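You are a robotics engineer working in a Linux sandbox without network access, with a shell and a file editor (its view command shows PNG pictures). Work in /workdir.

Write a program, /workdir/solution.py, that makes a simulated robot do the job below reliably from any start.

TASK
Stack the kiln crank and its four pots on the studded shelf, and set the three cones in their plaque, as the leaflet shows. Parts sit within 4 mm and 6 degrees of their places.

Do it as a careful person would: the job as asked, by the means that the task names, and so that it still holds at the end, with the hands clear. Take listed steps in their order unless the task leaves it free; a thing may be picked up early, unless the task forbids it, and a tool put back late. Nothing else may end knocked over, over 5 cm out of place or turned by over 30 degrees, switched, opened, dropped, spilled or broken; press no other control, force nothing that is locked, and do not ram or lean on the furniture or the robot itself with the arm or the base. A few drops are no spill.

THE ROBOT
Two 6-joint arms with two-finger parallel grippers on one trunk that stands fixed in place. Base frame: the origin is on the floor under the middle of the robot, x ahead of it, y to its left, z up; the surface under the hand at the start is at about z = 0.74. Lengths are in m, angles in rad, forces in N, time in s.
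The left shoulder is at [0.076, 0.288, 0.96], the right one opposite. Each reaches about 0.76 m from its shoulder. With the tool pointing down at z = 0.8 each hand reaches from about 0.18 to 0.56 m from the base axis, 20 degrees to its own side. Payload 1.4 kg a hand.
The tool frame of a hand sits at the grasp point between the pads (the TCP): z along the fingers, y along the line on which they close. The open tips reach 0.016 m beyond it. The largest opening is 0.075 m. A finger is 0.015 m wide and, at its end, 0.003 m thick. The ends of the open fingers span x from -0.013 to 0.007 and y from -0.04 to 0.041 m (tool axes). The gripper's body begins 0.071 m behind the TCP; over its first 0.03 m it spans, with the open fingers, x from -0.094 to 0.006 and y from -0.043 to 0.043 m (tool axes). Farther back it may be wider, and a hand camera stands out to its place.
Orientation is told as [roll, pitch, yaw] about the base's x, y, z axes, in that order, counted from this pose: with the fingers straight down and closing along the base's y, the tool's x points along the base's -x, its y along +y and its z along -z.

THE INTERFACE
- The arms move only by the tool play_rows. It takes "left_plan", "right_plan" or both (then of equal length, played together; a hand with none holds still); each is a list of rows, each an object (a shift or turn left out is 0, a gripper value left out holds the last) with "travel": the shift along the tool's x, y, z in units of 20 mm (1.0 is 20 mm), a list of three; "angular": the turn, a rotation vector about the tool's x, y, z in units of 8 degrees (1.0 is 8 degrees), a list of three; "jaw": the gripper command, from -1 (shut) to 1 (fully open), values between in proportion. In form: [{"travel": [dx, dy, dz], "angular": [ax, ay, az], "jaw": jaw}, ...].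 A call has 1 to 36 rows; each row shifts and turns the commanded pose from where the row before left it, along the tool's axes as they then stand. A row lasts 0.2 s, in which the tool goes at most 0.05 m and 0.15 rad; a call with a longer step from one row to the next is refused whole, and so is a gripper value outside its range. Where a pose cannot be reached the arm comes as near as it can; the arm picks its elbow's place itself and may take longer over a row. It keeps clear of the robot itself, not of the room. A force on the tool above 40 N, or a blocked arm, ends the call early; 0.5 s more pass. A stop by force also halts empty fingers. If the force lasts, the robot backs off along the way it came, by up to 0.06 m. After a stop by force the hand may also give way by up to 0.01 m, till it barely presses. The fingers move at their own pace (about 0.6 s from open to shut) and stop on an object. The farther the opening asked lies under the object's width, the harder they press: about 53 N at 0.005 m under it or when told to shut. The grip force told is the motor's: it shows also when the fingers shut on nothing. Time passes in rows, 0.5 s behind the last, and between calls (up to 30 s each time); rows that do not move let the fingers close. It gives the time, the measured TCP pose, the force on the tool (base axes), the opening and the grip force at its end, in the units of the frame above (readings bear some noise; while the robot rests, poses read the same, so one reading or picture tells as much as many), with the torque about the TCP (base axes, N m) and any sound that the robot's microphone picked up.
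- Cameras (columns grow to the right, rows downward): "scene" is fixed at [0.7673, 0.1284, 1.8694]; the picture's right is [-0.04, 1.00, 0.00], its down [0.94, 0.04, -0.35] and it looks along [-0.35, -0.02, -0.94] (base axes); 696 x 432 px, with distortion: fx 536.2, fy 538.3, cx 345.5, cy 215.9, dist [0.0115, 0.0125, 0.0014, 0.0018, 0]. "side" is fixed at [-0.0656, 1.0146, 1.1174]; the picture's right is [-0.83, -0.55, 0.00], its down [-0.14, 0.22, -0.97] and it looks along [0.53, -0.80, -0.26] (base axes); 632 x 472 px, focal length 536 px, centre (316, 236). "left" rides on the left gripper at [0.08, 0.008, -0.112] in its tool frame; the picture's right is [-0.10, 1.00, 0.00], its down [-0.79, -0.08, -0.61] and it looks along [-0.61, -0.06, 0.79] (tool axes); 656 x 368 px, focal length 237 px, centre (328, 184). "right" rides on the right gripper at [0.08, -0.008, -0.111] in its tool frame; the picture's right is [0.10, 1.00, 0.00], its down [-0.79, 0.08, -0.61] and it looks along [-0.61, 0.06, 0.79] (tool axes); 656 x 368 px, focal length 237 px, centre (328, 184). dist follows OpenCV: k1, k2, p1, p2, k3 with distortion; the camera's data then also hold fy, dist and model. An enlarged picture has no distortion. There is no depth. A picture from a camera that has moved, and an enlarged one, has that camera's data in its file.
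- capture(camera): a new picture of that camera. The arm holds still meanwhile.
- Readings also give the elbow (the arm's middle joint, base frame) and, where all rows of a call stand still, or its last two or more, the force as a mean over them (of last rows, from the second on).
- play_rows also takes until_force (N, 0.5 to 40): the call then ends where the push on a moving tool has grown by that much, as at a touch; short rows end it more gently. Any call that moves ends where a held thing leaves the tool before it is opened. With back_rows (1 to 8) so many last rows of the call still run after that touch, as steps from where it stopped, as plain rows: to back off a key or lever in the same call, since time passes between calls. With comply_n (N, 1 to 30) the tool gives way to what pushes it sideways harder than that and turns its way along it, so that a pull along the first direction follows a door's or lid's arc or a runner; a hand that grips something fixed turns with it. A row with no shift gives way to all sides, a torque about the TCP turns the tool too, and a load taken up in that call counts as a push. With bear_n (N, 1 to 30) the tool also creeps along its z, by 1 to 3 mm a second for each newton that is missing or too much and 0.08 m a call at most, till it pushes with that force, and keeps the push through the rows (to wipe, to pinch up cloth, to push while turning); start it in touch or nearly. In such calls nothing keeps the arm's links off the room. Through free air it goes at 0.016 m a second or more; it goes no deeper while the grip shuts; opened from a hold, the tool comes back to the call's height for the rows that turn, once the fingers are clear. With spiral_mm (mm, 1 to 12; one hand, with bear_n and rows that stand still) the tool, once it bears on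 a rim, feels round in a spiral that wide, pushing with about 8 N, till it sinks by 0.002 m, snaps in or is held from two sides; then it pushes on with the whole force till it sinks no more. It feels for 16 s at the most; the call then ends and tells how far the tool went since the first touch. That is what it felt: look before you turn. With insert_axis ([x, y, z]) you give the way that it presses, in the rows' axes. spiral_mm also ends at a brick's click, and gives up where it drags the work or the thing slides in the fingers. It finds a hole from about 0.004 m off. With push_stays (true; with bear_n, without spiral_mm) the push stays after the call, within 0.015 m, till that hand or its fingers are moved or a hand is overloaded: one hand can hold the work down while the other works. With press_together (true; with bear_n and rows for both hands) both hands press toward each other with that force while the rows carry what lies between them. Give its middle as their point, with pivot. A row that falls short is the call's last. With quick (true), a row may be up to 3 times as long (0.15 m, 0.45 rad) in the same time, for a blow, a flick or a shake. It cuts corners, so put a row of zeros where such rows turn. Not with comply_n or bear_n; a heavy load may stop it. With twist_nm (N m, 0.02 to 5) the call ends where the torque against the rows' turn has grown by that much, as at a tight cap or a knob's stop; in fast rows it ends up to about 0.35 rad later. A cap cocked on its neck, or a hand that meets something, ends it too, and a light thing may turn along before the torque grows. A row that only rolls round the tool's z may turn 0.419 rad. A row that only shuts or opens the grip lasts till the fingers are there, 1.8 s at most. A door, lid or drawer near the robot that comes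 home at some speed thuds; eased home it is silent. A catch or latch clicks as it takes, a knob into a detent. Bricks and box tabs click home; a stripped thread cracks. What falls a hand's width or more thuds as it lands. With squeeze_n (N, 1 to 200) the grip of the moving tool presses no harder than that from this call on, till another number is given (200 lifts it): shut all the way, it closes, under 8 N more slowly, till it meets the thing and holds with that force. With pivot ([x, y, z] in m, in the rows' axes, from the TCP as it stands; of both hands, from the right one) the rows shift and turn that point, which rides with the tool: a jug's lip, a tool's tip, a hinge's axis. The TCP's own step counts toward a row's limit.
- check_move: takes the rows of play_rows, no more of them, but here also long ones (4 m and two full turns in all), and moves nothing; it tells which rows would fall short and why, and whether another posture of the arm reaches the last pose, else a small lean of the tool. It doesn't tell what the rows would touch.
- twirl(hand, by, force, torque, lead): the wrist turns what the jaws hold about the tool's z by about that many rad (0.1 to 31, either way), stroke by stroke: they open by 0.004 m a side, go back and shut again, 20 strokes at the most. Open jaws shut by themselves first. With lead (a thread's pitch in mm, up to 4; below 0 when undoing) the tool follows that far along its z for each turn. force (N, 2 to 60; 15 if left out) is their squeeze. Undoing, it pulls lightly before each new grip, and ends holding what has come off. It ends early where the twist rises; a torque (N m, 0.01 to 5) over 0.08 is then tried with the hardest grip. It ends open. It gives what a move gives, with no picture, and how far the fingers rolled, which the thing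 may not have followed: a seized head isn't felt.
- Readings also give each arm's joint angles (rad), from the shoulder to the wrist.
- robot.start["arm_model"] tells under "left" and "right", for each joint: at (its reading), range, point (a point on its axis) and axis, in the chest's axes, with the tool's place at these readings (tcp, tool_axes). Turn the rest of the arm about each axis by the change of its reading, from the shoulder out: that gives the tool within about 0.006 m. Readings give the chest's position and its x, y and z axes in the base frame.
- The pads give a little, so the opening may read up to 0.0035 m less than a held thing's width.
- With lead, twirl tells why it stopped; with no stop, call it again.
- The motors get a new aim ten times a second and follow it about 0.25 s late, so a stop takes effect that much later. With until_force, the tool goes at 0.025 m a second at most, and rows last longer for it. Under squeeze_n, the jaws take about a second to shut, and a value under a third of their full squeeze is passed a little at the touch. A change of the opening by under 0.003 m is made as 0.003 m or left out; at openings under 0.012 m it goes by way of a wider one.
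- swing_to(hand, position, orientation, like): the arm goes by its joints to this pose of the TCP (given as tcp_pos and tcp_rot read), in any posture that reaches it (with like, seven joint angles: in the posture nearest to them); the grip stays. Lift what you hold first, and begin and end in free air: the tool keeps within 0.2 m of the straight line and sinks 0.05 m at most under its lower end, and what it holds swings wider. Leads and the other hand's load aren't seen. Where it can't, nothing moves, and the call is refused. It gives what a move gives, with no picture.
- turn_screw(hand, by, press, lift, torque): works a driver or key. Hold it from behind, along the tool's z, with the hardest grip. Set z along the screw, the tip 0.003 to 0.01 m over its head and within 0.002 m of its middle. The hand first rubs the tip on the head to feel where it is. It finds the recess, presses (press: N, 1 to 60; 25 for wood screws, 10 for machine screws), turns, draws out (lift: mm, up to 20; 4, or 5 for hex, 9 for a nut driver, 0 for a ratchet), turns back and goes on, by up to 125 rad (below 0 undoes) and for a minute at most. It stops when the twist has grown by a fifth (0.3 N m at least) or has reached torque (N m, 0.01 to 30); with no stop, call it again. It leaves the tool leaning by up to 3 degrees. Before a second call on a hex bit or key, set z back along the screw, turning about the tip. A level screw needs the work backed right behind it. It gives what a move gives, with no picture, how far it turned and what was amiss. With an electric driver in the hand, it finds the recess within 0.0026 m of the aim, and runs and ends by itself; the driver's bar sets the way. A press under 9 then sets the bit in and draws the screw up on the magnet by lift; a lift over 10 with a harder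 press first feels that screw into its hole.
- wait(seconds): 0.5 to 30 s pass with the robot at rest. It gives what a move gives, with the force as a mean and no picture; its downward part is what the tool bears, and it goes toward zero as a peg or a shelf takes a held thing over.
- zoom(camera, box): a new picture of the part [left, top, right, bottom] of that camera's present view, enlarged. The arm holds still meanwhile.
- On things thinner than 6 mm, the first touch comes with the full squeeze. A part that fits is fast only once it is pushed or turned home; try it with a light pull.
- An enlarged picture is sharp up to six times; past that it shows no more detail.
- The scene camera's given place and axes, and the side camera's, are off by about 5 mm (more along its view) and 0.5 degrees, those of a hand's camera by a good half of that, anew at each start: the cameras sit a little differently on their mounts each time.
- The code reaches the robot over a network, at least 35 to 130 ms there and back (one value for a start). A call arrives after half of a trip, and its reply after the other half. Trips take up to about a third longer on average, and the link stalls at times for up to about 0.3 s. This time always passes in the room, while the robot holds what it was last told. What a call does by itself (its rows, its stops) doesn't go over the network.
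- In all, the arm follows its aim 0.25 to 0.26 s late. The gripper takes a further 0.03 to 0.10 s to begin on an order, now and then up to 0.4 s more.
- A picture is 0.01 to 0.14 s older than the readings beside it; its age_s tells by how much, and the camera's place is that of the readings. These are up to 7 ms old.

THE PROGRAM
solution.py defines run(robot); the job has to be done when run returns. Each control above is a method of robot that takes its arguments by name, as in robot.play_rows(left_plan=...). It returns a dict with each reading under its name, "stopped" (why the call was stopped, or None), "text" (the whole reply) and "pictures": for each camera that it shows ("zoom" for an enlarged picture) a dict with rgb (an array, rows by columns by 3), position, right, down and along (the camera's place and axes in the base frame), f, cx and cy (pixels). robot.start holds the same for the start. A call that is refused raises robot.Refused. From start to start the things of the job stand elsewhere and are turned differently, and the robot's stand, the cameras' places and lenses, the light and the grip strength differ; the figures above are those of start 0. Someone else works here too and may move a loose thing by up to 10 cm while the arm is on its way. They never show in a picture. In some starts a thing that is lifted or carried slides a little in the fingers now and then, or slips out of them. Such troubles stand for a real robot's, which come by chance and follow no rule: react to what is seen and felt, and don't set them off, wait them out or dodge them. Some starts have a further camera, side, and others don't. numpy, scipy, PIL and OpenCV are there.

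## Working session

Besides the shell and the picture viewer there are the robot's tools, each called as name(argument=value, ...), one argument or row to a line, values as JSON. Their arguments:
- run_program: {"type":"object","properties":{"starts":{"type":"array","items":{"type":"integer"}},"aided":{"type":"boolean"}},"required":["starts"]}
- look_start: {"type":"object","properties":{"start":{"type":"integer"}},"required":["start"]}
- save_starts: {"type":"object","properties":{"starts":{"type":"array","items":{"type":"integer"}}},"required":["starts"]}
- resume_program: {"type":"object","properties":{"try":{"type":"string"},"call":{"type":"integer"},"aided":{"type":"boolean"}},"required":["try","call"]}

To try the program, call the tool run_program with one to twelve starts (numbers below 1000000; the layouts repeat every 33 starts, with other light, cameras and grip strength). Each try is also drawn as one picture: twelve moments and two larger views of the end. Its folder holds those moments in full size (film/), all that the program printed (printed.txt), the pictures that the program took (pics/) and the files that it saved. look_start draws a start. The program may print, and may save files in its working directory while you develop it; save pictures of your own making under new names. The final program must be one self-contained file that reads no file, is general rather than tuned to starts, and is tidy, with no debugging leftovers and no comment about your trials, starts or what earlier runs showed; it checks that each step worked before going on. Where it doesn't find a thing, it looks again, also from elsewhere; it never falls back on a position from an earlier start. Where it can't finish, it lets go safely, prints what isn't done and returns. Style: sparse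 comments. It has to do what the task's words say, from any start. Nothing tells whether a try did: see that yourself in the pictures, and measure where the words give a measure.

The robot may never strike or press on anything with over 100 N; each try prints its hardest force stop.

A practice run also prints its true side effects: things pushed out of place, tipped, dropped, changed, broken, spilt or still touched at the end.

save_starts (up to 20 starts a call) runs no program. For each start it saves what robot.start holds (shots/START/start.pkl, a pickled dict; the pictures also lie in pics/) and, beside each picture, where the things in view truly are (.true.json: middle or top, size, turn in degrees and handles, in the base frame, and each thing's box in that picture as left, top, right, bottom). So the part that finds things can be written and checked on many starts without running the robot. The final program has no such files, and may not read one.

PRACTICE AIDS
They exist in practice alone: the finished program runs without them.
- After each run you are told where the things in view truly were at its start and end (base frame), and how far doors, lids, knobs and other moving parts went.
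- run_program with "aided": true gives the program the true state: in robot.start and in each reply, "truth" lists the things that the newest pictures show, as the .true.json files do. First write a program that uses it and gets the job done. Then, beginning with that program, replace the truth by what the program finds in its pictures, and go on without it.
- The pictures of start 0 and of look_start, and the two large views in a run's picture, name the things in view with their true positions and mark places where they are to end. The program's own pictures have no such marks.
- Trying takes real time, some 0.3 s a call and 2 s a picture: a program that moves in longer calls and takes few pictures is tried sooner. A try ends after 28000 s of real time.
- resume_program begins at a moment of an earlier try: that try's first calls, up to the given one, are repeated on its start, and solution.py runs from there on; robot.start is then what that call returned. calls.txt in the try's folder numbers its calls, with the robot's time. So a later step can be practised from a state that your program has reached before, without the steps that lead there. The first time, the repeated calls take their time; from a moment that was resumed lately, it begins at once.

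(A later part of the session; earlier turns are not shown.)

```bash
cd /workdir && cat src/vision.py
```

```text
from shapes import *
import copy


def lookup(image, uv):
    """Bilinear values of an image at an array of pixel places."""
    flat = uv.reshape(-1, 2).astype(np.float32)
    count = len(flat)
    if count == 0:
        return np.zeros(uv.shape[:-1] + image.shape[2:], np.float32)
    flat = np.vstack([flat, np.zeros((-count % 1024, 2), np.float32)]).reshape(-1, 1024, 2)
    out = cv2.remap(image, flat, None, cv2.INTER_LINEAR, borderMode=cv2.BORDER_REPLICATE)
    return out.reshape((-1,) + image.shape[2:])[:count].reshape(uv.shape[:-1] + image.shape[2:])


class Eye:
    """A camera pose; R holds the picture's right, down and along as columns."""

    def __init__(self, p, R):
        self.p, self.R = np.array(p, float), np.array(R, float)


def eye_of(picture):
    u, _, vt = np.linalg.svd(np.c_[picture['right'], picture['down'], picture['along']])
    return Eye(picture['position'], u @ vt)


def lens_of(picture):
    """Focal length, centre and size, in pixels."""
    return float(picture['f']), np.array([picture['cx'], picture['cy']]), np.array(picture['rgb'].shape[1::-1])


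class View:
    """One undistorted picture, taken from an eye."""

    def __init__(self, picture, eye):
        self.eye, self.f = eye, float(picture['f'])
        self.centre = np.array([picture['cx'], picture['cy']]) - 0.5
        self.rgb = np.ascontiguousarray(picture['rgb'][:, :, :3]).astype(np.float32)
        self.size = np.array(self.rgb.shape[1::-1])
        self.lab = cv2.cvtColor(cv2.GaussianBlur(self.rgb, (0, 0), 0.8) / 255, cv2.COLOR_RGB2Lab)
        self.maps = {}

    def pixels(self, c):
        scale = self.f / np.maximum(c[..., 2], 1e-3)
        return np.stack([self.centre[k] + scale * c[..., k] for k in (0, 1)], -1)

    def project(self, pts):
        return self.pixels((np.asarray(pts) - self.eye.p) @ self.eye.R)

    def inside(self, uv, border=3):
        u, v, (right, bottom) = uv[..., 0], uv[..., 1], self.size - 1 - border
        return (u > border) & (v > border) & (u < right) & (v < bottom)

    def around(self, pts, border):
        """The part of the picture that shows these points, or None."""
        uv = self.project(pts)
        x0, y0 = np.clip(uv.min(0) - border, 0, self.size).astype(int)
        x1, y1 = np.clip(uv.max(0) + border, 0, self.size).astype(int)
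        if min(x1 - x0, y1 - y0) < 12:
            return None
        part = copy.copy(self)
        part.lab, tint = (np.ascontiguousarray(a[y0:y1, x0:x1]) for a in (self.lab, self.tint()))
        part.centre, part.size, part.maps = self.centre - [x0, y0], np.array([x1 - x0, y1 - y0]), {'tint': tint}
        return part

    def tint(self):
        """Log colour ratios and brightness, against the table's."""
        if 'tint' not in self.maps:
            c = np.log(cv2.GaussianBlur(self.rgb, (0, 0), 0.8) + 12)
            tint = np.dstack([c[..., 0] - c[..., 1], c[..., 2] - c[..., 1], c[..., 1]])
            table, some = np.float32([-0.28, 0.17, 5.1]), tint[::4, ::4].reshape(-1, 3)
            for reach in (0.16, 0.08):
                near = some[(np.abs(some - table) < [reach, reach, 0.6]).all(1)]
                table = np.median(near, 0) if len(near) > 0.02 * len(some) else table
            self.maps['tint'] = tint - table
        return self.maps['tint']

    def edge_map(self, spread):
        """Edge strength in eight directions, stacked downward and smeared by some pixels."""
        spread = max(1, int(round(spread)))
        if spread not in self.maps:
            gx, gy = (cv2.Sobel(self.lab, cv2.CV_32F, *d, scale=0.125) for d in ((1, 0), (0, 1)))
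            xx, yy, xy = (np.einsum('ijk,ijk->ij', a, b) for a, b in ((gx, gx), (gy, gy), (gx, gy)))
            size, norm = (xx + yy) / (xx + yy + 9), np.hypot(2 * xy, xx - yy) + 1e-6
            cos, sin = (xx - yy) / norm / 2, xy / norm
            disc = cv2.getStructuringElement(cv2.MORPH_ELLIPSE, (2 * (spread // 2) + 1,) * 2)
            layers = [np.square(0.5 + cos * math.cos(a) + sin * math.sin(a)) for a in np.arange(8) * math.pi / 4]
            layers = np.array([cv2.GaussianBlur(cv2.dilate(size * a * a * a, disc), (0, 0), 0.6 * spread) for a in layers], np.float32)
            self.maps[spread] = np.vstack(layers - 0.7 * layers.mean(0))
        return self.maps[spread]


def hidden(eye, pts, blockers):
    """Which points lie behind a body; the gripper's solids count a little larger than they are."""
    out = np.zeros(len(pts), bool)
    for b in blockers:
        e, local = b.local(eye.p), b.local(pts)
        grow = 0.001 if b.kind == 'gripper' else -0.00025
        for solid in b.shape.solids:
            out |= solid.hides(e, local, grow)
    return out


class Trace:
    """The edge samples of one body that one view should show."""

    def __init__(self, view, body, blockers, gap=4.0):
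        self.view, self.body = view, body
        rows = body.shape.contours(body.local(view.eye.p))
        self.pts, self.tan, self.ink = rows[:, :3], rows[:, 3:6], rows[:, 6]
        self.pts += np.clip(TABLE + PAINT - body.at(self.pts)[:, 2:], 0, PAINT) * body.R[2]
        uv, _, depth, stretch = self.image()
        walked = np.floor(np.cumsum(np.minimum(stretch * STEP / gap, 1)))
        self.keep(view.inside(uv) & (depth > 0.06) & (np.diff(walked, prepend=-1) > 0))
        if len(self.pts):
            self.keep(~hidden(view.eye, body.at(self.pts), [body] + [b for b in blockers if b is not body]))

    def keep(self, mask):
        self.pts, self.tan, self.ink = self.pts[mask], self.tan[mask], self.ink[mask]

    def image(self):
        """Pixels, edge normals, depths and pixels per metre along the edge."""
        v = self.view
        c = (self.body.at(self.pts) - v.eye.p) @ v.eye.R
        t = self.tan @ self.body.R.T @ v.eye.R
        z = np.maximum(c[:, 2:], 1e-3)
        d = v.f * (t[:, :2] - c[:, :2] * t[:, 2:] / z) / z
        stretch = np.linalg.norm(d, axis=1) + 1e-9
        return v.pixels(c), np.c_[-d[:, 1], d[:, 0]] / stretch[:, None], c[:, 2], stretch

    def match(self, reach):
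        """Looks along each normal for the best edge (or ink line) within reach pixels."""
        uv, n, depth, _ = self.image()
        reach = int(math.ceil(reach))
        t = np.arange(-reach - 1, reach + 2.0)
        side = np.array([-1.5, 0, 1.5])[None, None, :, None] * np.c_[n[:, 1], -n[:, 0]][:, None, None]
        line = uv[:, None, None] + t[None, :, None, None] * n[:, None, None] + side
        half = np.where(self.ink > 0, self.ink * self.view.f / depth * 0.5 + 1.5, 0.75)
        off = half[:, None, None, None] * n[:, None, None]
        a, b = (lookup(self.view.lab, line + s * off).mean(2) for s in (1, -1))
        g = np.linalg.norm(a - b, axis=2) / 1.5
        inked = self.ink > 0
        if inked.any():
            mid = lookup(self.view.lab, line[inked]).mean(2)
            g[inked] = np.maximum((a[inked] + b[inked])[..., 0] / 2 - mid[..., 0], 0) / 2
        lo, mid, hi = g[:, :-2], g[:, 1:-1], g[:, 2:]
        worth = (mid >= lo) * (mid > hi) * mid / (mid + 4) * np.exp(-(t[1:-1] / reach) ** 2 * 1.2)
        k = worth.argmax(1)
        lo, mid, hi, worth = (x[np.arange(len(k)), k] for x in (lo, mid, hi, worth))
        shift = t[1:-1][k] + np.clip(0.5 * (lo - hi) / np.minimum(lo - 2 * mid + hi, -1e-6), -0.5, 0.5)
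        self.found, self.normal = uv + shift[:, None] * n, n
        self.weight = (worth > 0) * mid ** 2 / (mid ** 2 + 4)

    def misses(self):
        return ((self.found - self.view.project(self.body.at(self.pts))) * self.normal).sum(1)

    def slopes(self, about):
        """Change of each sample along its normal, in pixels, for a shift of the body and a turn about a point."""
        v, world = self.view, self.body.at(self.pts)
        c = (world - v.eye.p) @ v.eye.R
        g = np.c_[self.normal, -(self.normal * c[:, :2]).sum(1) / c[:, 2]] * (v.f / c[:, 2:]) @ v.eye.R.T
        return np.c_[g, np.cross(world - about, g)], c[:, 2]


def doubt_of(shift=0.0, lift=0.0, lean=0.0, turn=0.0):
    return np.array([shift, shift, lift, lean, lean, turn])


def spread_of(doubt):
    """A square root of a pose covariance, with a column for each freedom."""
    return np.diag(doubt)[:, doubt > 0]


class Fit:
    """Moves an eye and some loose bodies, each within its spread, till their edges lie on the pictures' edges."""

    def __init__(self, views, bodies, loose, eye_spread, blockers=(), riders=(), gap=4.0):
        self.views, self.bodies, self.eye, self.gap = views, list(bodies), views[0].eye, gap
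        self.blockers, self.riders = list(bodies) + list(blockers), list(riders)
        self.slots, count = {}, 0
        for thing, spread in {self.eye: eye_spread, **loose}.items():
            self.slots[thing] = (slice(count, count + spread.shape[1]), spread)
            count += spread.shape[1]
        self.x = np.zeros(count)
        self.home = {t: (t.p.copy(), t.R.copy()) for t in list(self.slots) + self.riders}
        self.trace()

    def trace(self):
        traces = (Trace(v, b, self.blockers, self.gap) for v in self.views for b in self.bodies)
        self.traces = [t for t in traces if len(t.pts)]

    def twist(self, thing):
        if thing not in self.slots:
            return np.zeros(6)
        part, spread = self.slots[thing]
        return spread @ self.x[part]

    def place(self):
        for thing, (p, R) in self.home.items():
            d = self.twist(thing)
            thing.p, thing.R = p + d[:3], exp(d[3:]) @ R
        p, R = self.home[self.eye]
        turn = self.eye.R @ R.T
        for b in self.riders:
            b.p, b.R = self.eye.p + turn @ (b.p - p), turn @ b.R

    def undo(self):
        self.x[:] = 0
        self.place()

    def scores(self, thing, twists, spread):
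        """How well the edges would lie after each of many twists of the eye or of one body."""
        chosen = [b for b in self.bodies if b not in self.riders] if thing is self.eye else [thing]
        turns, score, count = Rotation.from_rotvec(twists[:, 3:]).as_matrix(), np.zeros(len(twists)), 1e-6
        traces = [t for t in self.traces if t.body in chosen]
        skip = 1 + sum(len(t.pts) for t in traces) * len(twists) // 3000000
        if thing is self.eye:
            M = (turns @ self.eye.R).swapaxes(1, 2)
            M = np.dstack([M, -M @ twists[:, :3, None]])
        else:
            M = np.dstack([self.eye.R.T @ turns, (thing.p - self.eye.p + twists[:, :3]) @ self.eye.R])
        for t in traces:
            v, n, pts = t.view, t.image()[1][::skip], t.body.at(t.pts[::skip]) - thing.p
            pts = np.c_[pts, np.ones(len(pts))].T.astype(np.float32)
            x, y, z = (M[:, k].astype(np.float32) @ pts for k in range(3))
            z = v.f / np.maximum(z, 1e-3)
            x, y = x * z + float(v.centre[0]), y * z + float(v.centre[1])
            x[(y < 1) | (y > int(v.size[1]) - 2)] = -9
            y += (np.round(np.arctan2(n[:, 1], n[:, 0]) * 8 / math.pi) % 8 * v.size[1]).astype(np.float32)
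            score += cv2.remap(v.edge_map(spread * (v.f / self.views[0].f) ** 0.8), x, y, cv2.INTER_LINEAR).sum(1)
            count += len(n)
        return score / count

    def sweep(self, thing, twists, spread):
        """Takes the likeliest of many twists."""
        part, factor = self.slots[thing]
        steps = twists @ np.linalg.pinv(factor).T
        self.x[part] += steps[np.argmax(self.scores(thing, twists, spread) - 0.002 * ((steps + self.x[part]) ** 2).sum(1))]
        self.place()
        self.trace()

    def anchor(self, body, p, R):
        """Counts a body's spread from another pose than the one it has."""
        part, spread = self.slots[body]
        self.home[body], self.x[part] = (p, R), np.linalg.pinv(spread) @ np.r_[body.p - p, log(body.R @ R.T)]

    def leap(self, body, twists, gain=0.08, spread=None):
        """Moves a body beyond its spread by the best of some twists, if it fits clearly better there."""
        d = twists[self.scores(body, twists, 2).argmax()]
        if spread is None and np.abs(d / doubt_of(0.002, 0.002, 0.07, 0.07)).max() < 1:
            return False
        x, (p, R), slot, (before, samples) = self.x.copy(), self.home[body], self.slots[body], self.support([body])
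        d, self.x[slot[0]] = d + self.twist(body), 0
        self.home[body], self.slots[body] = (p + d[:3], exp(d[3:]) @ R), slot if spread is None else (slot[0], spread)
        share, count = self.again((5, 3, 2)).support([body])
        if share >= max(before + gain, 0.5) and count >= 20 and share * count > 0.9 * before * samples:
            return True
        self.x, self.home[body], self.slots[body] = x, (p, R), slot
        self.again((3, 2))
        return False

    def again(self, reaches):
        self.place()
        self.trace()
        return self.settle(reaches)

    def without(self, bodies):
        """Settles anew with no regard to some bodies."""
        everything = self.bodies, self.blockers
        self.bodies, self.blockers = ([b for b in some if b not in bodies] for some in everything)
        self.again((5, 3, 2))
        self.bodies, self.blockers = everything
        self.trace()

    def settle(self, reaches=(6, 4, 3, 2)):
        self.info = np.eye(len(self.x))
        for i, reach in enumerate(reaches):
            if i == len(reaches) - 2:
                self.trace()
            for t in self.traces:
                t.match(reach)
            for cut in (1.0, 0.6, 0.4):
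                self.info, pull = np.eye(len(self.x)), -self.x
                for t in self.traces:
                    J = np.zeros((len(t.pts), len(self.x)))
                    slopes, depth = t.slopes(self.eye.p)
                    if t.body not in self.riders:
                        part, spread = self.slots[self.eye]
                        J[:, part] = -slopes @ spread
                    if t.body in self.slots:
                        part, spread = self.slots[t.body]
                        J[:, part] = t.slopes(t.body.p)[0] @ spread
                    r = t.misses()
                    w = t.weight / (1 + (r / (cut * reach)) ** 2) ** 2 / (1.5 + (0.0005 * t.view.f / depth) ** 2)
                    self.info += J.T @ (w[:, None] * J)
                    pull = pull + J.T @ (w * r)
                self.x = self.x + np.linalg.solve(self.info, pull)
                self.place()
        return self

    def covariance(self, thing):
        part, spread = self.slots[thing]
        return spread @ np.linalg.inv(self.info)[part, part] @ spread.T

    def support(self, bodies=None):
        """The share of the edge samples that lie on a clear edge, and their number."""
        good, count = 0.0, 0
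        for t in self.traces:
            if bodies is None or t.body in bodies:
                t.match(3)
                slack = 0.9 + 0.0002 * t.view.f / t.image()[2]
                good += (t.weight * (np.abs(t.misses()) < slack)).sum()
                count += len(t.pts)
        return good / max(count, 1), count


def grid(*axes):
    """All combinations of six (half range, step) pairs, as twists."""
    ticks = [np.arange(-round(a[0] / a[1]), round(a[0] / a[1]) + 1) * a[1] if a else np.zeros(1) for a in axes]
    return np.stack(np.meshgrid(*ticks, indexing='ij'), -1).reshape(-1, len(axes))
```

```bash
cd /workdir && cat src/sight.py src/find.py
```

```text
from plan import *
from itertools import permutations, product

SURE = 0.55
FLOOR = doubt_of(0.0004, 0.0003, 0.004, 0.004)
PLAY = np.array([0.0012, 0.0006, 0.0004, 0.008, 0.008, 0.025])  # how a held part may lie off its grip
CONE_PLAY = np.array([0.0003, 0.0015, 0.0004, 0.015, 0.04, 0.008])
SLIDES = grid((0.018, 0.001), 0, 0, 0, 0, (0.45, 0.03))
FAR_SLIDES = grid((0.03, 0.0015), (0.012, 0.002), 0, 0, 0, (0.9, 0.05))
LOST, SOCKET = 0.015, 0.0051
SOCKETS = {'rack': [(x, 0.002, SOCKET) for x in (-0.036, 0, 0.036)], 'plaque': [(x, 0.002, SOCKET) for x in (-0.028, 0, 0.028)]}
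FLIPS = {'rack': (0, 0, 0), 'plaque': (0, 0, 0), **dict.fromkeys(CONES, (0, -0.004, 0))}
UPRIGHT, FLAT, OVER = (0.0, np.eye(3)), rx(math.pi / 2), rx(math.pi)
RESTS = {
    'setter': [UPRIGHT],
    'plaque': [UPRIGHT, (0.015, FLAT), (0.015, FLAT.T), (0.0159, OVER)],
    **{k: [UPRIGHT, (SHAPES[k].radius, FLAT)] for k in PILLARS},
    **{k: [UPRIGHT, (SHAPES[k].radius, FLAT), (SHAPES[k].height, OVER)] for k in POTS},
    **dict.fromkeys(CONES, [UPRIGHT, (0.0043, rx(-math.pi / 2 - 0.04))]),
}


def zoom_box(lens, middle, times):
    """The box of an enlarged picture round a pixel."""
    size = lens[2]
    half = size / times / 2
    middle = np.clip(middle, half, size - half)
    return [int(round(v)) for v in np.r_[middle - half, middle + half]]


def pixels_in(lens, eye, pts):
    c = (pts - eye.p) @ eye.R
    return lens[1] + lens[0] * c[..., :2] / np.maximum(c[..., 2:], 1e-3)


def toward(p, ideal, reach):
    """A point moved a little toward where it would ideally be."""
    off = (ideal - p) * [1, 1, 0]
    return np.r_[(p + off * min(1, reach / (np.linalg.norm(off) + 1e-9)))[:2], ideal[2]]


def blur_of(root):
    """The doubt of a camera's direction."""
    return np.linalg.norm(root[3:], axis=1).max()


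def grip_twists(arm):
    """Twists of the held body: shifts downward, outward and across the pads, and turns about those ways."""
    p, R = arm.tool()
    out = unit(np.cross(R[:, 1], UP))
    ways = np.c_[np.cross(R[:, 1], out), out, R[:, 1]]
    return np.block([[ways, np.cross(ways.T, arm.held.p - p).T], [np.zeros((3, 3)), ways]])


class Sight:
    """Keeps the room's bodies and the arms' faults in step with the cameras."""

    def __init__(self, robot):
        self.robot, self.scene = robot, robot.start['pictures']['scene']
        self.eye = eye_of(self.scene)
        self.room = Room(find_corner(View(self.scene, self.eye)))
        self.suspects, self.lost = set(), []

    def picture(self, camera, box=None):
        if box is None:
            return self.robot.capture(camera=camera)['pictures'][camera]
        return self.robot.zoom(camera=camera, box=box)['pictures']['zoom']

    def mosaic(self):
        """The table in the scene camera, pieced together from enlarged pictures."""
        lens, area = lens_of(self.scene), self.room.area + [-0.03, 0.03]
        spots = spots_in(area, 0.02)
        uv = pixels_in(lens, self.eye, np.vstack([lifted(spots, TABLE), lifted(spots, TABLE + 0.09)]))
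        uv = uv[((uv > 0) & (uv < lens[2])).all(1)]
        times = float(np.clip((self.eye.p[2] - TABLE) / lens[0] / 0.0009, 1.5, 6))
        low, span, tile = uv.min(0), np.ptp(uv, axis=0), lens[2] / times * 0.9
        f, centre = lens[0] * times, (lens[1] - low) * times
        rgb = np.zeros((int(span[1] * times), int(span[0] * times), 3), np.uint8)
        for cell in np.unique((uv - low) // tile, axis=0):
            part = self.picture('scene', zoom_box(lens, low + (cell + 0.5) * tile, times))
            k = f / part['f']
            M = np.c_[k * np.eye(2), centre - 0.5 - k * (np.array([part['cx'], part['cy']]) - 0.5)]
            cv2.warpAffine(np.ascontiguousarray(part['rgb'][:, :, :3]), M, rgb.shape[1::-1], rgb, cv2.INTER_LINEAR,
                           cv2.BORDER_TRANSPARENT)
        return View({'rgb': rgb, 'f': f, 'cx': centre[0], 'cy': centre[1]}, self.eye)

    def survey(self):
        """The first map, from the scene camera."""
        view = self.mosaic()
        for kinds, least in ((('shelf', 'setter'), 0.35), (COUNTS, SURE)):
            self.room.bodies = []
            self.scan(view, kinds, least)
            loose = {b: spread_of(standing_doubt(b, 0.02, 0.05)) for b in self.room.bodies}
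            Fit([view], self.room.bodies, loose, spread_of(doubt_of(0.002, 0.012, 0.008, 0.002))).settle()
        self.room.furnish(find_corner(view), np.zeros(3))

    def missing(self):
        counts = {**COUNTS, **dict.fromkeys(CONES, 1)}
        return {kind: n - len(self.room.all(kind)) for kind, n in counts.items() if n > len(self.room.all(kind))}

    def admit(self, body):
        body.doubt = standing_doubt(body, 0.002, 0.03)
        self.room.bodies.append(body)

    def lose(self, body):
        self.room.bodies.remove(body)
        self.suspects.discard(body)
        self.lost.append(body.p)

    def overview(self):
        """The scene camera's view, lined up with the map; marks the bodies that it doesn't show."""
        view, bodies = self.mosaic(), self.room.bodies
        fit = Fit([view], bodies, {b: spread_of(b.doubt) for b in bodies}, spread_of(doubt_of(0.002, 0.004, 0.003, 0.002)))
        fit.settle()
        for body in bodies:
            share, count = fit.support([body])
            if share < 0.25 and count > 20:
                self.suspects.add(body)
        return fit

    def scan_fallen(self, view, blockers):
        """Adds the missing bodies that a view shows in any way that they can rest, on the table or on the stack."""
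        room = self.room
        levels = [(TABLE, room.area)] + [(b.p[2] + top, b.p[:2, None] + [-r, r]) for kind, top, r in
                                         (('shelf', SHELF_TOP, 0.15), ('setter', PLATE, 0.06)) for b in room.all(kind)]
        for kind in set(self.missing()) - {'shelf', 'rack'}:
            found = [f for z, area in levels for height, R in RESTS[kind]
                     for f in search(view, kind, area, room.bodies + list(blockers), 1, Body(kind, SHAPES[kind], (z + height) * UP, R))]
            score, body = max(found, key=lambda f: f[0], default=(0, None))
            if score > SURE + 0.1:
                self.admit(body)

    def scan(self, view, kinds, least=SURE, blockers=()):
        """Adds the missing bodies of these kinds that a view shows."""
        room = self.room
        for kind in kinds:
            count = self.missing().get(kind, 0)
            if count and kind not in CONES:
                for score, body in search(view, kind, room.area, room.bodies + list(blockers), count)[:count]:
                    if score > least:
                        self.admit(body)
        if room.one('rack') and set(kinds) & set(self.missing()) & set(CONES) or 'rack' in kinds and room.one('rack'):
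            self.scan_cones(view, room.one('rack'), blockers)

    def scan_cones(self, view, rack, blockers):
        """Tells the cones in the rack by colour, and which way round they stand."""
        room, kinds, options = self.room, [k for k in CONES if k in self.missing()], []
        for turn in (0, math.pi) if kinds else ():
            holder = rack.copy(R=rack.R @ rz(turn))
            free = [p for p in holder.at(SOCKETS['rack']) if all(np.linalg.norm(p - b.p) > 0.015 for b in room.all(*CONES))]
            order = max(permutations(free, min(len(kinds), len(free))),
                        key=lambda ps: sum(likeness(view, k, p + PROBES[k]).mean() for k, p in zip(kinds, ps)))
            cones = [Body(k, SHAPES[k], p, holder.R) for k, p in zip(kinds, order)]
            scores = [judge(view, b, room.bodies + cones + list(blockers), 0.003, 0.1) for b in cones]
            options.append((sum(scores), holder.R, [b for b, score in zip(cones, scores) if score > 0.4]))
        if options:
            _, R, cones = max(options, key=lambda o: o[0])
            rack.R = R if len(cones) > 1 else rack.R
            for body in cones:
                self.admit(body)

    def find_mount(self, arm):
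        """Learns how the hand camera sits from the fingers' edges."""
        eye = Eye(*arm.lens_pose())
        view = View(self.picture(arm.hand, zoom_box(arm.lens, arm.lens[1], 2)), eye)
        eye.p = eye.p + UP
        root = np.diag(SIZES[PART['mount']])
        fit = Fit([view], [Body('fingers', make_finger_edges(arm.width), UP)], {}, root, gap=2)
        fit.sweep(eye, grid((0.01, 0.001), (0.007, 0.001), (0.01, 0.001), 0, 0, 0), 4)
        if fit.settle((6, 5, 4, 3, 2, 2)).support()[0] < 0.4:
            return False
        arm.learn(np.eye(len(arm.x))[PART['mount']], root, fit.twist(eye), fit.covariance(eye))
        return True

    def align(self, arm, eye, root):
        """Fits the map and what the hand holds to a new picture from the hand's camera."""
        arm.carry()
        view, held, (p, R) = View(self.picture(arm.hand), eye), arm.held, arm.tool()
        riders = [Body('gripper', make_gripper(arm.width), p, R)]
        bodies = [b for b in self.room.bodies if np.linalg.norm(b.p - eye.p) < 0.55]
        loose = {b: spread_of(b.doubt) for b in bodies}
        if held is not None:
            loose[held] = grip_twists(arm) * (CONE_PLAY if held.kind in CONES else PLAY)
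            riders.append(held)
        fit = Fit([view], bodies, loose, root, riders[:1], riders, gap=3)
        if held is not None:
            fit.anchor(held, p + R @ arm.gripped[0], R @ arm.gripped[1])
        if blur_of(root) > LOST:
            fit.sweep(eye, grid(0, 0, 0, *[(0.12, 0.02)] * 3), 6)
            fit.sweep(eye, grid(*[(0.024, 0.012)] * 2, (0.012, 0.012), *[(0.04, 0.02)] * 3), 5)
        if blur_of(root) > 0.006:
            fit.sweep(eye, grid(*[(0.006, 0.006)] * 3, *[(0.03, 0.01)] * 3), 3)
        return fit.settle((6, 5, 4, 3, 2))

    def chase(self, fit, body, wanted):
        """Tries a standing body the other way round, and a little way off if it is wanted or fits badly."""
        share, count = fit.support([body])
        if count < 60 and not wanted or np.linalg.norm(body.p - fit.eye.p) > 0.28:
            return
        if body.kind in FLIPS and body.lean < 0.1 and body.p[2] < TABLE + 0.01 and (wanted or body.kind == 'rack'):
            fit.leap(body, np.r_[body.R @ FLIPS[body.kind], math.pi * UP][None], 0.05)
        turn = (0.3, min(0.1, 0.0015 / body.shape.radius)) if body.doubt[5] else 0
        twists = grid((0.012, 0.0012), (0.012, 0.0012), 0, 0, 0, turn)
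        if wanted:
            fit.leap(body, twists, 0.06)
        elif share < 0.45:
            fit.leap(body, twists, 0.25, spread_of(standing_doubt(body, 0.002, 0.03)))

    def look(self, arm, focus=(), target=None):
        """Corrects the arm, what it holds and the bodies in view from its camera; a focus is also seen enlarged."""
        eye, root, J = arm.expect()
        fit, held = self.align(arm, eye, root), arm.held
        standing = [b for b in fit.bodies if b is not held]
        for body in standing if blur_of(root) < LOST else ():
            self.chase(fit, body, body is target)
        if focus:
            uv = pixels_in(arm.lens, eye, np.vstack([b.at(b.shape.corners) for b in focus]))
            times = float(np.clip((arm.lens[2] / (np.ptp(uv, axis=0) + 16)).min(), 1.6, 4))
            box = zoom_box(arm.lens, (uv.min(0) + uv.max(0)) / 2, times)
            fit.views.append(View(self.picture(arm.hand, box), eye))
            fit.again((6, 4, 3, 2))
        slid = held is not None and fit.leap(held, SLIDES @ grip_twists(arm).T, 0.1)
        if held is not None and fit.support([held])[0] < 0.45:
            slid |= fit.leap(held, FAR_SLIDES @ grip_twists(arm).T, 0.2)
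        astray = [b for b in standing for share, count in [fit.support([b])]
                  if share < 0.35 and count > 30 and np.linalg.norm(b.p - eye.p) < 0.4]
        if astray:
            fit.without(astray)
        share, count = fit.support([b for b in standing if b not in astray])
        proven = share >= 0.5 and count >= 60 * (1 + len(astray))
        if not proven and (blur_of(root) > LOST or len(astray) > 2 or (count >= 60 and share < 0.45)):
            fit.undo()
            return None
        arm.learn(J, root, fit.twist(eye), fit.covariance(eye))
        if held is not None:
            arm.hold(held, slid)
        self.suspects.update(astray)
        for body in standing:
            share, count = fit.support([body])
            if share > 0.55 and count > 15:
                self.suspects.discard(body)
                body.doubt = np.maximum(np.sqrt(np.diag(fit.covariance(body))), FLOOR) * (body.doubt > 0)
        self.socket([b for b in standing if b.kind in CONES and b.lean < 0.1])
        return fit

    def socket(self, cones):
        """A cone cannot stand far from the middle of its socket, nor turned in it."""
        for holder in self.room.all(*SOCKETS):
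            for cone, at in product(cones, holder.at(SOCKETS[holder.kind])):
                turn = wrap(cone.yaw - holder.yaw, PERIODS[cone.kind])
                if np.linalg.norm(cone.p - at) < 0.004 and (abs(turn) < 0.3 or holder.kind == 'plaque'):
                    cone.p, cone.R = toward(at, cone.p, 0.0005), rz(cone.yaw - turn + np.clip(turn, -0.03, 0.03))

    def vantages(self, arm, spots, weights):
        """Postures from which the hand camera sees most of these points, best first, with what each one sees."""
        az, r, z, tilt, roll = (a.ravel() for a in np.meshgrid(
            np.arange(-1.4, 1.5, 0.2), (0.16, 0.23, 0.3, 0.38, 0.46), (0.88, 0.94, 1.01), (-0.3, 0.0, 0.3), (-0.9, 0.0, 0.9)))
        R = rz(az) @ ry(-tilt) @ rz(roll) @ R0
        p = arm_root(arm.hand) * [1, 1, 0] + np.c_[r * np.cos(az), r * np.sin(az), z]
        q = arm.rough_joints(p, R)
        usable = within(q, 0.1) & (q[:, 2] > BEND + 0.4)
        p, R, q = p[usable], R[usable], q[usable]
        at, axes = arm.lens_pose()
        c = (spots - (p + R @ at)[:, None]) @ (R @ axes)
        uv = arm.lens[1] + arm.lens[0] * c[..., :2] / np.maximum(c[..., 2:], 1e-3)
        far = np.linalg.norm(c, axis=2)
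        seen = ((uv > 25) & (uv < arm.lens[2] - 25)).all(2) * np.clip((0.55 - far) / 0.25, 0, 1)
        found, blocks = [], [b for b in self.room.bodies if b.p[2] > TABLE + 0.01]
        best = np.argsort(-seen @ weights)[:120]
        best = best[self.room.sweep_gaps(arm, q[best], OPEN, None)[1] > 0.018][:25] if len(best) else best
        for k in best:
            gripper = Body('gripper', make_gripper(arm.width), p[k], R[k])
            found.append((q[k], seen[k] * ~hidden(Eye(p[k] + R[k] @ at, R[k] @ axes), spots, blocks + [gripper])))
        return sorted(found, key=lambda f: -f[1] @ weights)
from vision import *

# Log red/green, log blue/green and log green, all against the table's: middles and spreads.
TINTS = {
    'shelf': ((0.28, -0.26, 0.25), (0.06, 0.07, 0.3)),
    'setter': ((0.41, -0.49, 0.1), (0.06, 0.09, 0.35)),
    'plaque': ((0.33, -0.38, 0.1), (0.06, 0.08, 0.35)),
    'rack': ((0.35, -0.43, 0.15), (0.06, 0.09, 0.35)),
    'blue': ((0.135, -0.09, 0.1), (0.045, 0.06, 0.3)),
    'green': ((0.16, -0.32, -0.12), (0.045, 0.08, 0.45)),
    'pink': ((0.37, -0.19, -0.08), (0.07, 0.05, 0.45)),
    'yellow': ((0.29, -0.42, 0.08), (0.055, 0.11, 0.42)),
    'short': ((0.3, -0.33, -0.65), (0.07, 0.11, 0.55)),
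    'tall': ((0.74, -0.87, -0.8), (0.13, 0.3, 0.55)),
    'red': ((1.15, -0.65, -1.1), (0.3, 0.25, 0.7)),
    'teal': ((-0.55, -0.3, -0.7), (0.35, 0.2, 0.7)),
    'purple': ((0.7, 0.25, -1.1), (0.3, 0.25, 0.7)),
}
COUNTS = {'shelf': 1, 'setter': 3, 'rack': 1, 'plaque': 1, 'pink': 1, 'green': 1, 'yellow': 1, 'blue': 1, 'tall': 3,
          'short': 6}
BENCH = np.array([0.42, 1.08])
POTS, PILLARS, CONES = ('blue', 'pink', 'green', 'yellow'), ('tall', 'short'), ('red', 'teal', 'purple')
PERIODS = {'shelf': 2 * math.pi, 'rack': 2 * math.pi, 'plaque': 2 * math.pi, 'setter': 2 * math.pi / 3,
           **dict.fromkeys(CONES, 2 * math.pi / 3)}
PROBES = {
    'shelf': lifted(np.vstack([[0, 0], oblong(0.09, 0.103, (0, -0.022)), polygon(0.09, 8, 0, (0, -0.022))]), 0.016),
    'setter': lifted(np.vstack([[0, 0]] + [polygon(r, 3, THIRDS[0]) for r in (0.04, 0.058, 0.083)]
                               + [polygon(0.022, 3, -THIRDS[0])]), PLATE),
    'plaque': lifted(np.vstack([oblong(0.014, 0.009), oblong(0.04, 0.01)]), 0.0159),
    'rack': lifted(np.vstack([oblong(0.018, 0.015), oblong(0.05, 0.015), oblong(0.05, 0.005)]), 0.0158),
    'blue': np.vstack([lifted(polygon(0.0248, 7, 100 * z), z) for z in (0.056, 0.052)]),
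    **dict.fromkeys(('pink', 'green'), np.vstack([lifted(polygon(0.0258, 7, 75 * z), z) for z in (0.024, 0.018)])),
    'yellow': lifted(polygon(0.025, 12), 0.032),
    'tall': np.vstack([lifted(polygon(0.008, 3, 20 * z), z) for z in (0.008, 0.035, 0.066)] + [[0, 0, 0.085]]),
    'short': np.vstack([lifted(polygon(0.008, 3, 30 * z), z) for z in (0.008, 0.022, 0.036)] + [[0, 0, 0.055]]),
    **dict.fromkeys(CONES, np.outer([0.02, 0.028, 0.036, 0.044, 0.052], UP)),
}


def likeness(view, kind, pts):
    """How much the picture has the colour of this kind at these points."""
    uv = view.project(pts)
    tint = lookup(view.tint(), uv)
    far = sum(((tint[..., k] - middle) / spread) ** 2 for k, (middle, spread) in enumerate(zip(*TINTS[kind])))
    return np.exp(-0.35 * far) * view.inside(uv, 0)


def spots_in(area, step):
    xs, ys = (np.arange(a, b, step) for a, b in area)
    return np.stack(np.meshgrid(xs, ys, indexing='ij'), -1).reshape(-1, 2)


def find_corner(view):
    """The table's near right corner, from where its blue begins and ends."""
    step = 0.002
    xs, ys = np.arange(0.05, 0.8, step), np.arange(-0.7, 1.0, step)
    uv = view.project(np.stack(np.broadcast_arrays(xs[:, None], ys[None], TABLE), -1))
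    tint = lookup(view.tint(), uv)
    top = np.where(view.inside(uv, 0), np.clip((tint[..., 1] - tint[..., 0] + 0.3) / 0.15, 0, 1), np.nan)

    def rises(field):
        change = np.nan_to_num(field[8:] - field[:-8]).mean(1)
        return np.convolve(change, np.hanning(9), 'same')

    near = xs[4 + rises(top[xs < 0.5][:, (ys > -0.3) & (ys < 0.7)]).argmax()]
    across, width = rises(top[(xs > near) & (xs < near + BENCH[0])].T), round(BENCH[1] / step)
    return np.array([near, ys[4 + (across[:-width] - across[width:]).argmax()]])


def proposals(view, kind, area, rest, count):
    """The likeliest places and turns by colour alone; rest is the part's pose on a level at the origin."""
    period = PERIODS.get(kind, 0) if rest.R[2, 2] > 0.9 else 2 * math.pi
    probes, size = rest.at(PROBES[kind]), SHAPES[kind].radius
    step = 0.0025 if size < 0.04 else 0.005
    spots = lifted(spots_in(area, step), 0.0)
    if period:
        hub = probes.mean(0) * UP + lifted(polygon(0.012, 4), 0.0) * (size > 0.04)
        spots = spots[likeness(view, kind, spots[:, None] + hub).max(1) > 0.2]
    yaws = np.arange(0, period, 0.13) if period else [0.0]
    scores = np.array([likeness(view, kind, spots[:, None] + probes @ rz(a).T).mean(1) for a in yaws])
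    best, turn, found = scores.max(0), scores.argmax(0), []
    while len(found) < count and len(best) and best.max() > 0.25:
        k = best.argmax()
        found.append(rest.copy(spots[k] + rz(yaws[turn[k]]) @ rest.p, rz(yaws[turn[k]]) @ rest.R))
        best[np.linalg.norm(spots - spots[k], axis=1) < max(0.6 * size, 0.012)] = 0
    return found


def standing_doubt(body, shift, turn):
    """The doubt of a body that rests on a level; an upright round one has no turn."""
    return doubt_of(shift, turn=turn * (body.kind in PERIODS or body.lean > 0.4))


def judge(view, body, others, span=0.008, swing=0.12):
    """Fits a body that rests on a level to one view; returns how well its edges and colour agree."""
    pixel = np.linalg.norm(body.p - view.eye.p) / view.f
    view = view.around(body.at(body.shape.corners), 12 + 1.5 * span / pixel)
    if view is None:
        return 0.0
    doubt = standing_doubt(body, 0.01, 0.05 + swing)
    fit = Fit([view], [body], {body: spread_of(doubt)}, spread_of(doubt_of()), others, gap=max(2.0, 0.002 / pixel, 0.04 * body.shape.radius / pixel))
    if not fit.traces:
        return 0.0
    step = max(0.0015, pixel)
    turn = (swing, min(0.12, step / body.shape.radius)) if doubt[5] else 0
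    fit.sweep(body, grid((span, step), (span, step), 0, 0, 0, turn), min(step / pixel, 6))
    share, count = fit.settle((5, 3, 2)).support()
    tint = np.sort(likeness(view, body.kind, body.at(PROBES[body.kind])))
    return share * count / (count + 4) * min(1.0, 0.3 + 1.4 * tint[len(tint) // 4:].mean())


def overlap(a, b):
    """Whether two bodies would stand in each other."""
    def enters(one, other):
        pts = other.local(one.at(np.vstack([PROBES[one.kind], [0, 0, 0.005]])))
        return min(s.depth(pts).min() for s in other.shape.solids) < -0.002

    return enters(a, b) or enters(b, a)


def search(view, kind, area, others, count=1, rest=None):
    """Sightings of a kind in an area, best first, as (score, body)."""
    rest = rest or Body(kind, SHAPES[kind], TABLE * UP)
    found = []
    for body in proposals(view, kind, area, rest, 2 * count + 4):
        if any(overlap(body, b) for b in others if b.kind in PROBES):
            continue
        options = [body]
        if kind in ('shelf', 'rack', 'plaque') or rest.R[2, 2] < 0.9:
            middle = body.at((0, -0.0222 * (kind == 'shelf'), body.shape.height / 2))
            for a in (1, 2, 3) if kind == 'shelf' else (2,):
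                turn = rz(a * math.pi / 2)
                options.append(body.copy(middle + turn @ (body.p - middle), turn @ body.R))
        span = 0.018 if kind == 'shelf' else 0.008
        found.append(max(((judge(view, b, others, span), b) for b in options), key=lambda f: f[0]))
    kept = []
    for score, body in sorted(found, key=lambda f: -f[0]):
        if not any(overlap(body, b) for b in others + [b for _, b in kept] if b.kind in PROBES):
            kept.append((score, body))
    return kept
```

```bash
cd /workdir && cat src/room.py src/plan.py
```

```text
from find import *
from arm import *
import heapq

NO_MARGIN = 0.02


def block(xs, ys, zs):
    return np.array([(x, y, z) for x in xs for y in ys for z in zs], float)


# What stands round the work, from the table's near right corner.
FURNITURE = [
    block((0.03, 0.4), (-0.8, -0.05), (0.3, 1.09)),
    block((0.35, 1.0), (-0.8, -0.035), (0.3, 1.2)),
    block((0.412, 0.7), (0.08, 0.57), (0.7, 1.035)),
    np.array([(x, y, z) for y in (0.52, 1.02) for x, z in ((0.375, 0.7), (0.55, 1.025), (0.8, 1.025), (0.8, 0.7))]),
    block((0.3, 1.0), (1.1, 1.8), (0.3, 0.92)),
]
TRUNK = [block((-0.15, 0.168), (-0.44, 0.44), (0.76, 0.866)), block((-0.08, 0.03), (-0.05, 0.05), (0.8, 1.8))]


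class Room:
    """What is known of the table, and the ways of an arm through it."""

    def __init__(self, corner):
        self.bodies = []
        self.furnish(corner, np.zeros(3))

    def furnish(self, corner, stand):
        self.corner = np.array(corner)
        self.area = np.c_[self.corner, self.corner + BENCH]
        self.fixed = [Solid(f + np.r_[self.corner, 0]) for f in FURNITURE] + [Solid(f + stand) for f in TRUNK]

    def all(self, *kinds):
        return [b for b in self.bodies if b.kind in kinds]

    def one(self, kind):
        return next(iter(self.all(kind)), None)

    def on_table(self, pts, border):
        return ((pts[..., :2] > self.area[:, 0] + border) & (pts[..., :2] < self.area[:, 1] - border)).all(-1)

    def gaps(self, balls, skip=(), other=None):
        """For sets of balls (set, ball, 4), the gap to each obstacle near by, as rows."""
        flat, rows = balls.reshape(-1, 4).astype(np.float32), []
        pts, radii = flat[:, :3], flat[:, 3]
        low, high = (np.ascontiguousarray(pts.T) + s * (radii + NO_MARGIN) for s in (-1, 1))

        def near(a, b):
            return np.flatnonzero(((low < b[:, None].astype(np.float32)) & (high > a[:, None].astype(np.float32))).all(0))

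        def add(found, gap):
            row = np.full(len(flat), NO_MARGIN, np.float32)
            row[found] = gap - radii[found]
            rows.append(row.reshape(len(balls), -1).min(1))

        for solid in self.fixed:
            found = near(solid.corners.min(0), solid.corners.max(0))
            add(found, solid.depth(pts[found]))
        for body in self.bodies:
            corners = body.at(body.shape.corners)
            found = near(corners.min(0), corners.max(0)) if body not in skip else ()
            if len(found):
                local = body.local(pts[found])
                add(found, np.min([s.depth(local) for s in body.shape.solids], 0))
        if other is not None:
            theirs = other.balls(other.q[None], OPEN)[1][0]
            theirs = theirs[theirs[:, 3] > 0.012]
            found = near(theirs[:, :3].min(0) - 0.08, theirs[:, :3].max(0) + 0.08)
            add(found, (cdist(pts[found], theirs[:, :3]) - theirs[:, 3]).min(1) - 0.025)
        return np.array(rows)

    def sweep_gaps(self, arm, path, width, other):
        """Tool places and least gaps along joint waypoints, with what the arm holds."""
        pts, balls = arm.balls(np.array(path), width, loaded=True)
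        gap = self.gaps(balls, [arm.held], other).min(0)
        gap = np.minimum(gap, (balls[..., 2] - balls[..., 3]).min(1) - TABLE)
        return pts, np.minimum(gap, own_gap(arm.hand, balls))

    def route(self, arm, goal, other, width):
        """Joint waypoints from where the arm stands to a goal, or None."""
        tries = ([arm.q, goal] + arm.detours(arm.q, ways) + arm.detours(goal, ways) + arm.havens() for ways in (1, 8))
        return next(filter(None, (self.link(arm, nodes, other, width) for nodes in tries)), None)

    def link(self, arm, nodes, other, width, margin=0.015):
        """The shortest free way from the first posture to the second, kept over the table when the arm carries something."""
        at, gap = self.sweep_gaps(arm, nodes, width, other)
        ends = np.minimum(gap[:2], margin) - 0.002
        carried = arm.held is not None
        border = min(0.0, *((p[:2] - self.corner).min() - 0.01 for p in at[:2]))

        def length(i, j):
            high = max(at[i, 2], at[j, 2]) - max(at[0, 2], at[1, 2])
            return np.linalg.norm(at[i] - at[j]) + 0.1 * np.linalg.norm(nodes[i] - nodes[j]) + 0.03 + carried * max(high, 0)

        def free(i, j):
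            n = 2 + int(max(np.linalg.norm(at[i] - at[j]) / 0.01, np.abs(nodes[i] - nodes[j]).max() / 0.05))
            pts, gaps = self.sweep_gaps(arm, np.linspace(nodes[i], nodes[j], n), width, other)
            need = (ends + 0.2 * cdist(pts, at[:2])).min(1)
            return (gaps >= np.minimum(need, margin)).all() and (not carried or self.on_table(pts, border).all())

        usable = [0, 1] + [k for k in range(2, len(nodes)) if gap[k] > ends.min()]
        queue, done = [(0.0, 0.0, [0])], set()
        while queue:
            _, cost, way = heapq.heappop(queue)
            if way[-1] in done or (len(way) > 1 and not free(*way[-2:])):
                continue
            if way[-1] == 1:
                return [nodes[k] for k in way[1:]]
            done.add(way[-1])
            for k in set(usable) - done:
                step = cost + length(way[-1], k)
                heapq.heappush(queue, (step + (length(k, 1) if k != 1 else 0), step, way + [k]))
        return None
from room import *

WIDTHS = {'blue': 0.0535, 'pink': 0.0555, 'green': 0.0555, 'yellow': 0.0555, 'tall': 0.0246, 'short': 0.0246,
          'setter': 0.022, 'plaque': 0.03, **dict.fromkeys(CONES, 0.0095)}
SQUEEZES = {'setter': 45, 'plaque': 50, **dict.fromkeys(POTS + PILLARS, 30), **dict.fromkeys(CONES, 20)}
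TILTS = np.radians([-40, -30, -20, -10, 0, 10, 20, 28, 35, 41, 46, 50, 54, 59, 65])
REGRASP, RISE = 2.5, 0.032
TIPS = np.array([[0.006, 0, 0.0163], [-0.007, 0, 0.0155], [-0.013, 0, 0.01]])


class Grasp:
    """The tool's pose in a part's frame, with the pad's point put on the part's point.

    A hand that leans sideways to take a part rights it between the pads, so it gives it without that lean."""

    def __init__(self, kind, point, yaw, tilt, floor, cost=0.0, pad=(-0.002, 0, 0.004), width=None, room=0.018, lean=0.0):
        R, self.point = tool_rot(yaw, tilt), np.array(point, float)
        p = self.point - R @ pad
        p[2] = max(p[2], floor - (TIPS @ R[2]).min())
        turn = exp(lean * rz(yaw)[:, 0])
        self.poses = [(self.point + turn @ (p - self.point) + 0.018 * abs(lean) * UP, turn @ R), (p, R)]
        self.width, self.squeeze = width or WIDTHS[kind], SQUEEZES[kind]
        self.openings = [min(self.width + room, OPEN), self.width + 0.009]
        self.cost = cost + 0.6 * (wrap(tilt) - 0.2) ** 2 + 15 * abs(lean)

    def as_held(self, load):
        """This grasp as the part truly lies in the hand."""
        grasp = copy.copy(self)
        grasp.poses = [(-load[0] @ load[1], load[1].T)] * 2
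        return grasp


def grasps_for(kind, tilts=TILTS):
    out = []
    for t in tilts:
        if kind in POTS:
            z = {'blue': 0.038, 'yellow': 0.0235}.get(kind, 0.017)
            out += [Grasp(kind, (0, 0, z), 0, t, 0.005, cost, room=room) for room, cost in ((0.02, 0), (0.011, 0.8))]
        elif kind in PILLARS:
            body = SHAPES[kind].height - PEG
            out += [Grasp(kind, (0, 0, body - 0.014), 0, t, 0.005, cost, room=room) for room, cost in ((0.02, 0), (0.011, 0.8))]
            out.append(Grasp(kind, (0, 0, body + 0.009), 0, t, body + 0.002, 2.5, (-0.001, 0, 0.009), 0.0108))
        elif kind == 'setter':
            out += [Grasp(kind, (0, 0.044, 0.006), yaw, t, 0.002, cost, (-0.002, 0, 0.011))
                    for yaw, cost in ((-math.pi / 2, 0), (math.pi / 2, 0.2))]
            out.append(Grasp(kind, (0, RING, 0.006), -math.pi / 2, t, 0.002, 4, (-0.002, 0, 0.011), 0.0306))
        elif kind == 'plaque':
            out += [Grasp(kind, (x, 0, 0.009), yaw, t, 0.0035, 2500 * x * x, (-0.002, 0, 0.009), room=0.013, lean=lean)
                    for yaw in (0, math.pi) for x in (-0.028, -0.014, 0, 0.014, 0.028) for lean in (0, -0.22, 0.22)]
        else:
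            out += [Grasp(kind, (0, -0.0015, z), yaw, t, 0.016, cost, room=0.012)
                    for yaw in (0, math.pi) for z, cost in ((0.032, 0), (0.042, 0.4))]
    return out


GRASPS = {kind: grasps_for(kind) for kind in WIDTHS}


def spins_of(body):
    """Turns about a part's own axis that leave it looking the same."""
    return np.arange(0, 2 * math.pi - 0.01, PERIODS.get(body.kind, math.pi / 12))


class Stance:
    """One arm's pose at a part that stands somewhere, for one grasp."""

    def __init__(self, arm, grasp, spin, p, R, cost):
        self.arm, self.grasp, self.spin, self.p, self.R, self.cost = arm, grasp, spin, p, R, cost

    def tool_at(self, body):
        return body.at(self.p), body.R @ self.R


def strain(q):
    """How awkward postures are."""
    tight = np.maximum(0.3 - np.minimum(q - LOW, HIGH - q), 0) / 0.2
    straight = np.maximum(0.9 - q[..., 2] + BEND, 0) / 0.4
    return (tight ** 2).sum(-1) + straight ** 2 + 0.5 * q[..., 4] ** 2 + 0.12 * q[..., 5] ** 2


def stances(room, arm, body, grasps, rise, skip, giving=False, spare=1.0):
    """For each grasp the best stance at a part, from which the hand can also rise that far."""
    if not grasps:
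        return {}
    spins, heights = spins_of(body), np.linspace(0, rise, 2 + int(rise / 0.025))
    which, spin = (a.ravel() for a in np.meshgrid(np.arange(len(grasps)), spins))
    places, axes = (np.array([g.poses[giving][k] for g in grasps])[which] for k in (0, 1))
    places, axes = (rz(spin) @ places[..., None])[..., 0], rz(spin) @ axes
    p, R = body.at(places), body.R @ axes
    q = arm.rough_joints(p + heights[:, None, None] * UP, R)
    left = np.flatnonzero((within(q, 0.02 + 0.03 * spare) & (q[..., 2] > BEND + 0.14 + 0.08 * spare)).all(0) & (np.abs(R[:, 2, 1]) < 0.55))
    cost, crowding, widths = strain(q).max(0), np.zeros(len(p)), np.array([g.openings[giving] for g in grasps])[which]
    for level in q:
        if len(left) == 0:
            return {}
        balls = arm.balls(level[left], widths[left])[1]
        gaps = np.vstack([room.gaps(balls, skip), own_gap(arm.hand, balls)])
        crowding[left] = np.maximum(crowding[left], ((np.maximum(0.012 - gaps, 0) / 0.006) ** 2).sum(0))
        left = left[(gaps.min(0) > 0.0012 * spare) & ((balls[..., 2] - balls[..., 3]).min(1) > TABLE)]
        left = left[np.argsort((cost + crowding)[left])]
        left = left[np.tril(which[left] == which[left, None]).sum(1) <= 5]
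    return {grasps[which[k]]: Stance(arm, grasps[which[k]], spin[k], places[k], axes[k], cost[k] + crowding[k])
            for k in left[::-1]}


class Move:
    """One carry of a part by one arm."""

    def __init__(self, body, take, give, goal):
        self.body, self.take, self.give, self.goal = body, take, give, goal
        self.cost, self.origin, self.setbacks = take.cost + give.cost + take.grasp.cost, body.copy(), 0


def best_move(body, takes, gives, goal):
    moves = [Move(body, takes[g], gives[g], goal) for g in takes if g in gives]
    return min(moves, key=lambda m: m.cost, default=None)


def rise_for(body):
    """How far a part is lifted before it is carried off."""
    return 0.03 if body.kind in ('setter', 'plaque') else 0.04


def free_spots(room, body, toward, yaw):
    """Clear places on the table for a part, the handiest first, each in several turns."""
    turns = sorted(wrap(np.arange(0, PERIODS.get(body.kind, 0.1) - 0.01, math.pi / 4)), key=abs)
    spots = lifted(spots_in(room.area, 0.0125), TABLE)
    spots = spots[room.on_table(spots, body.shape.radius + 0.018)]
    rim = np.vstack([np.zeros(2), polygon(body.shape.radius, 10), polygon(body.shape.radius / 2, 5)])
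    spare = np.zeros(len(spots))
    for extra in (0.012, 0.024, 0.036):
        balls = np.dstack([spots[:, None] + lifted(rim, 0.008), np.full((len(spots), len(rim)), extra)])
        spare += room.gaps(balls, [body]).min(0) > 0
    chosen = []
    for k in np.argsort(toward(spots) - 0.03 * spare):
        if spare[k] and len(chosen) < 14 and all(np.linalg.norm(spots[k] - c) > 0.035 for c in chosen):
            chosen.append(spots[k])
    return [body.copy(p, rz(yaw + turn)) for p in chosen for turn in turns]


def plan_move(room, arms, bodies, goal, shunned, placed):
    """The next carry that brings one of these like parts to a goal: straight there, or to a spot on the table."""
    kind = bodies[0].kind
    there = [b for b in bodies if np.linalg.norm(b.p - goal.p) < 0.03]
    gives = {a: stances(room, a, goal, GRASPS[kind], RISE, there, True) for a in arms}
    takes = {(b, a): stances(room, a, b, GRASPS[kind], rise_for(b), [b]) for b in there or bodies for a in arms}
    for (b, a), take in takes.items():
        for grasp, stance in take.items():
            stance.cost += sum(0.7 * (b is c) + 0.5 * (a is s.arm) + 1.5 * (grasp is s.grasp) for c, s in shunned)
    direct = [best_move(b, take, gives[a], goal) for (b, a), take in takes.items()]
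    best = min(filter(None, direct), key=lambda m: m.cost, default=None)
    ends = {a: min(s.cost + s.grasp.cost for s in give.values()) for a, give in gives.items() if give}
    starts = {key: min(s.cost + s.grasp.cost for s in take.values()) for key, take in takes.items() if take}
    if not ends or not starts:
        return best
    last = min(ends, key=ends.get)
    body, first = min(starts, key=lambda key: starts[key] + 0.3 * (key[1] is not last))
    toll = REGRASP * (1 + placed.count(body))
    least, total = starts[body, first] + ends[last] + toll, best.cost if best else np.inf

    def reach(spots):
        return np.max([np.abs(np.linalg.norm((spots - arm_root(a.hand))[:, :2], axis=1) - 0.35) for a in (first, last)], 0)

    for spot in free_spots(room, body, reach, body.yaw) if least < total else ():
        again = best_move(body, stances(room, last, spot, list(gives[last]), 0.04, [body]), gives[last], goal)
        if again and starts[body, first] + again.cost + toll < total:
            take = takes[body, first]
            put = best_move(body, take, stances(room, first, spot, list(take), 0.04, [body], True), spot)
            if put and put.cost + again.cost + toll < total:
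                best, total = put, put.cost + again.cost + toll
        if total < least + 1.0:
            break
    return best
```

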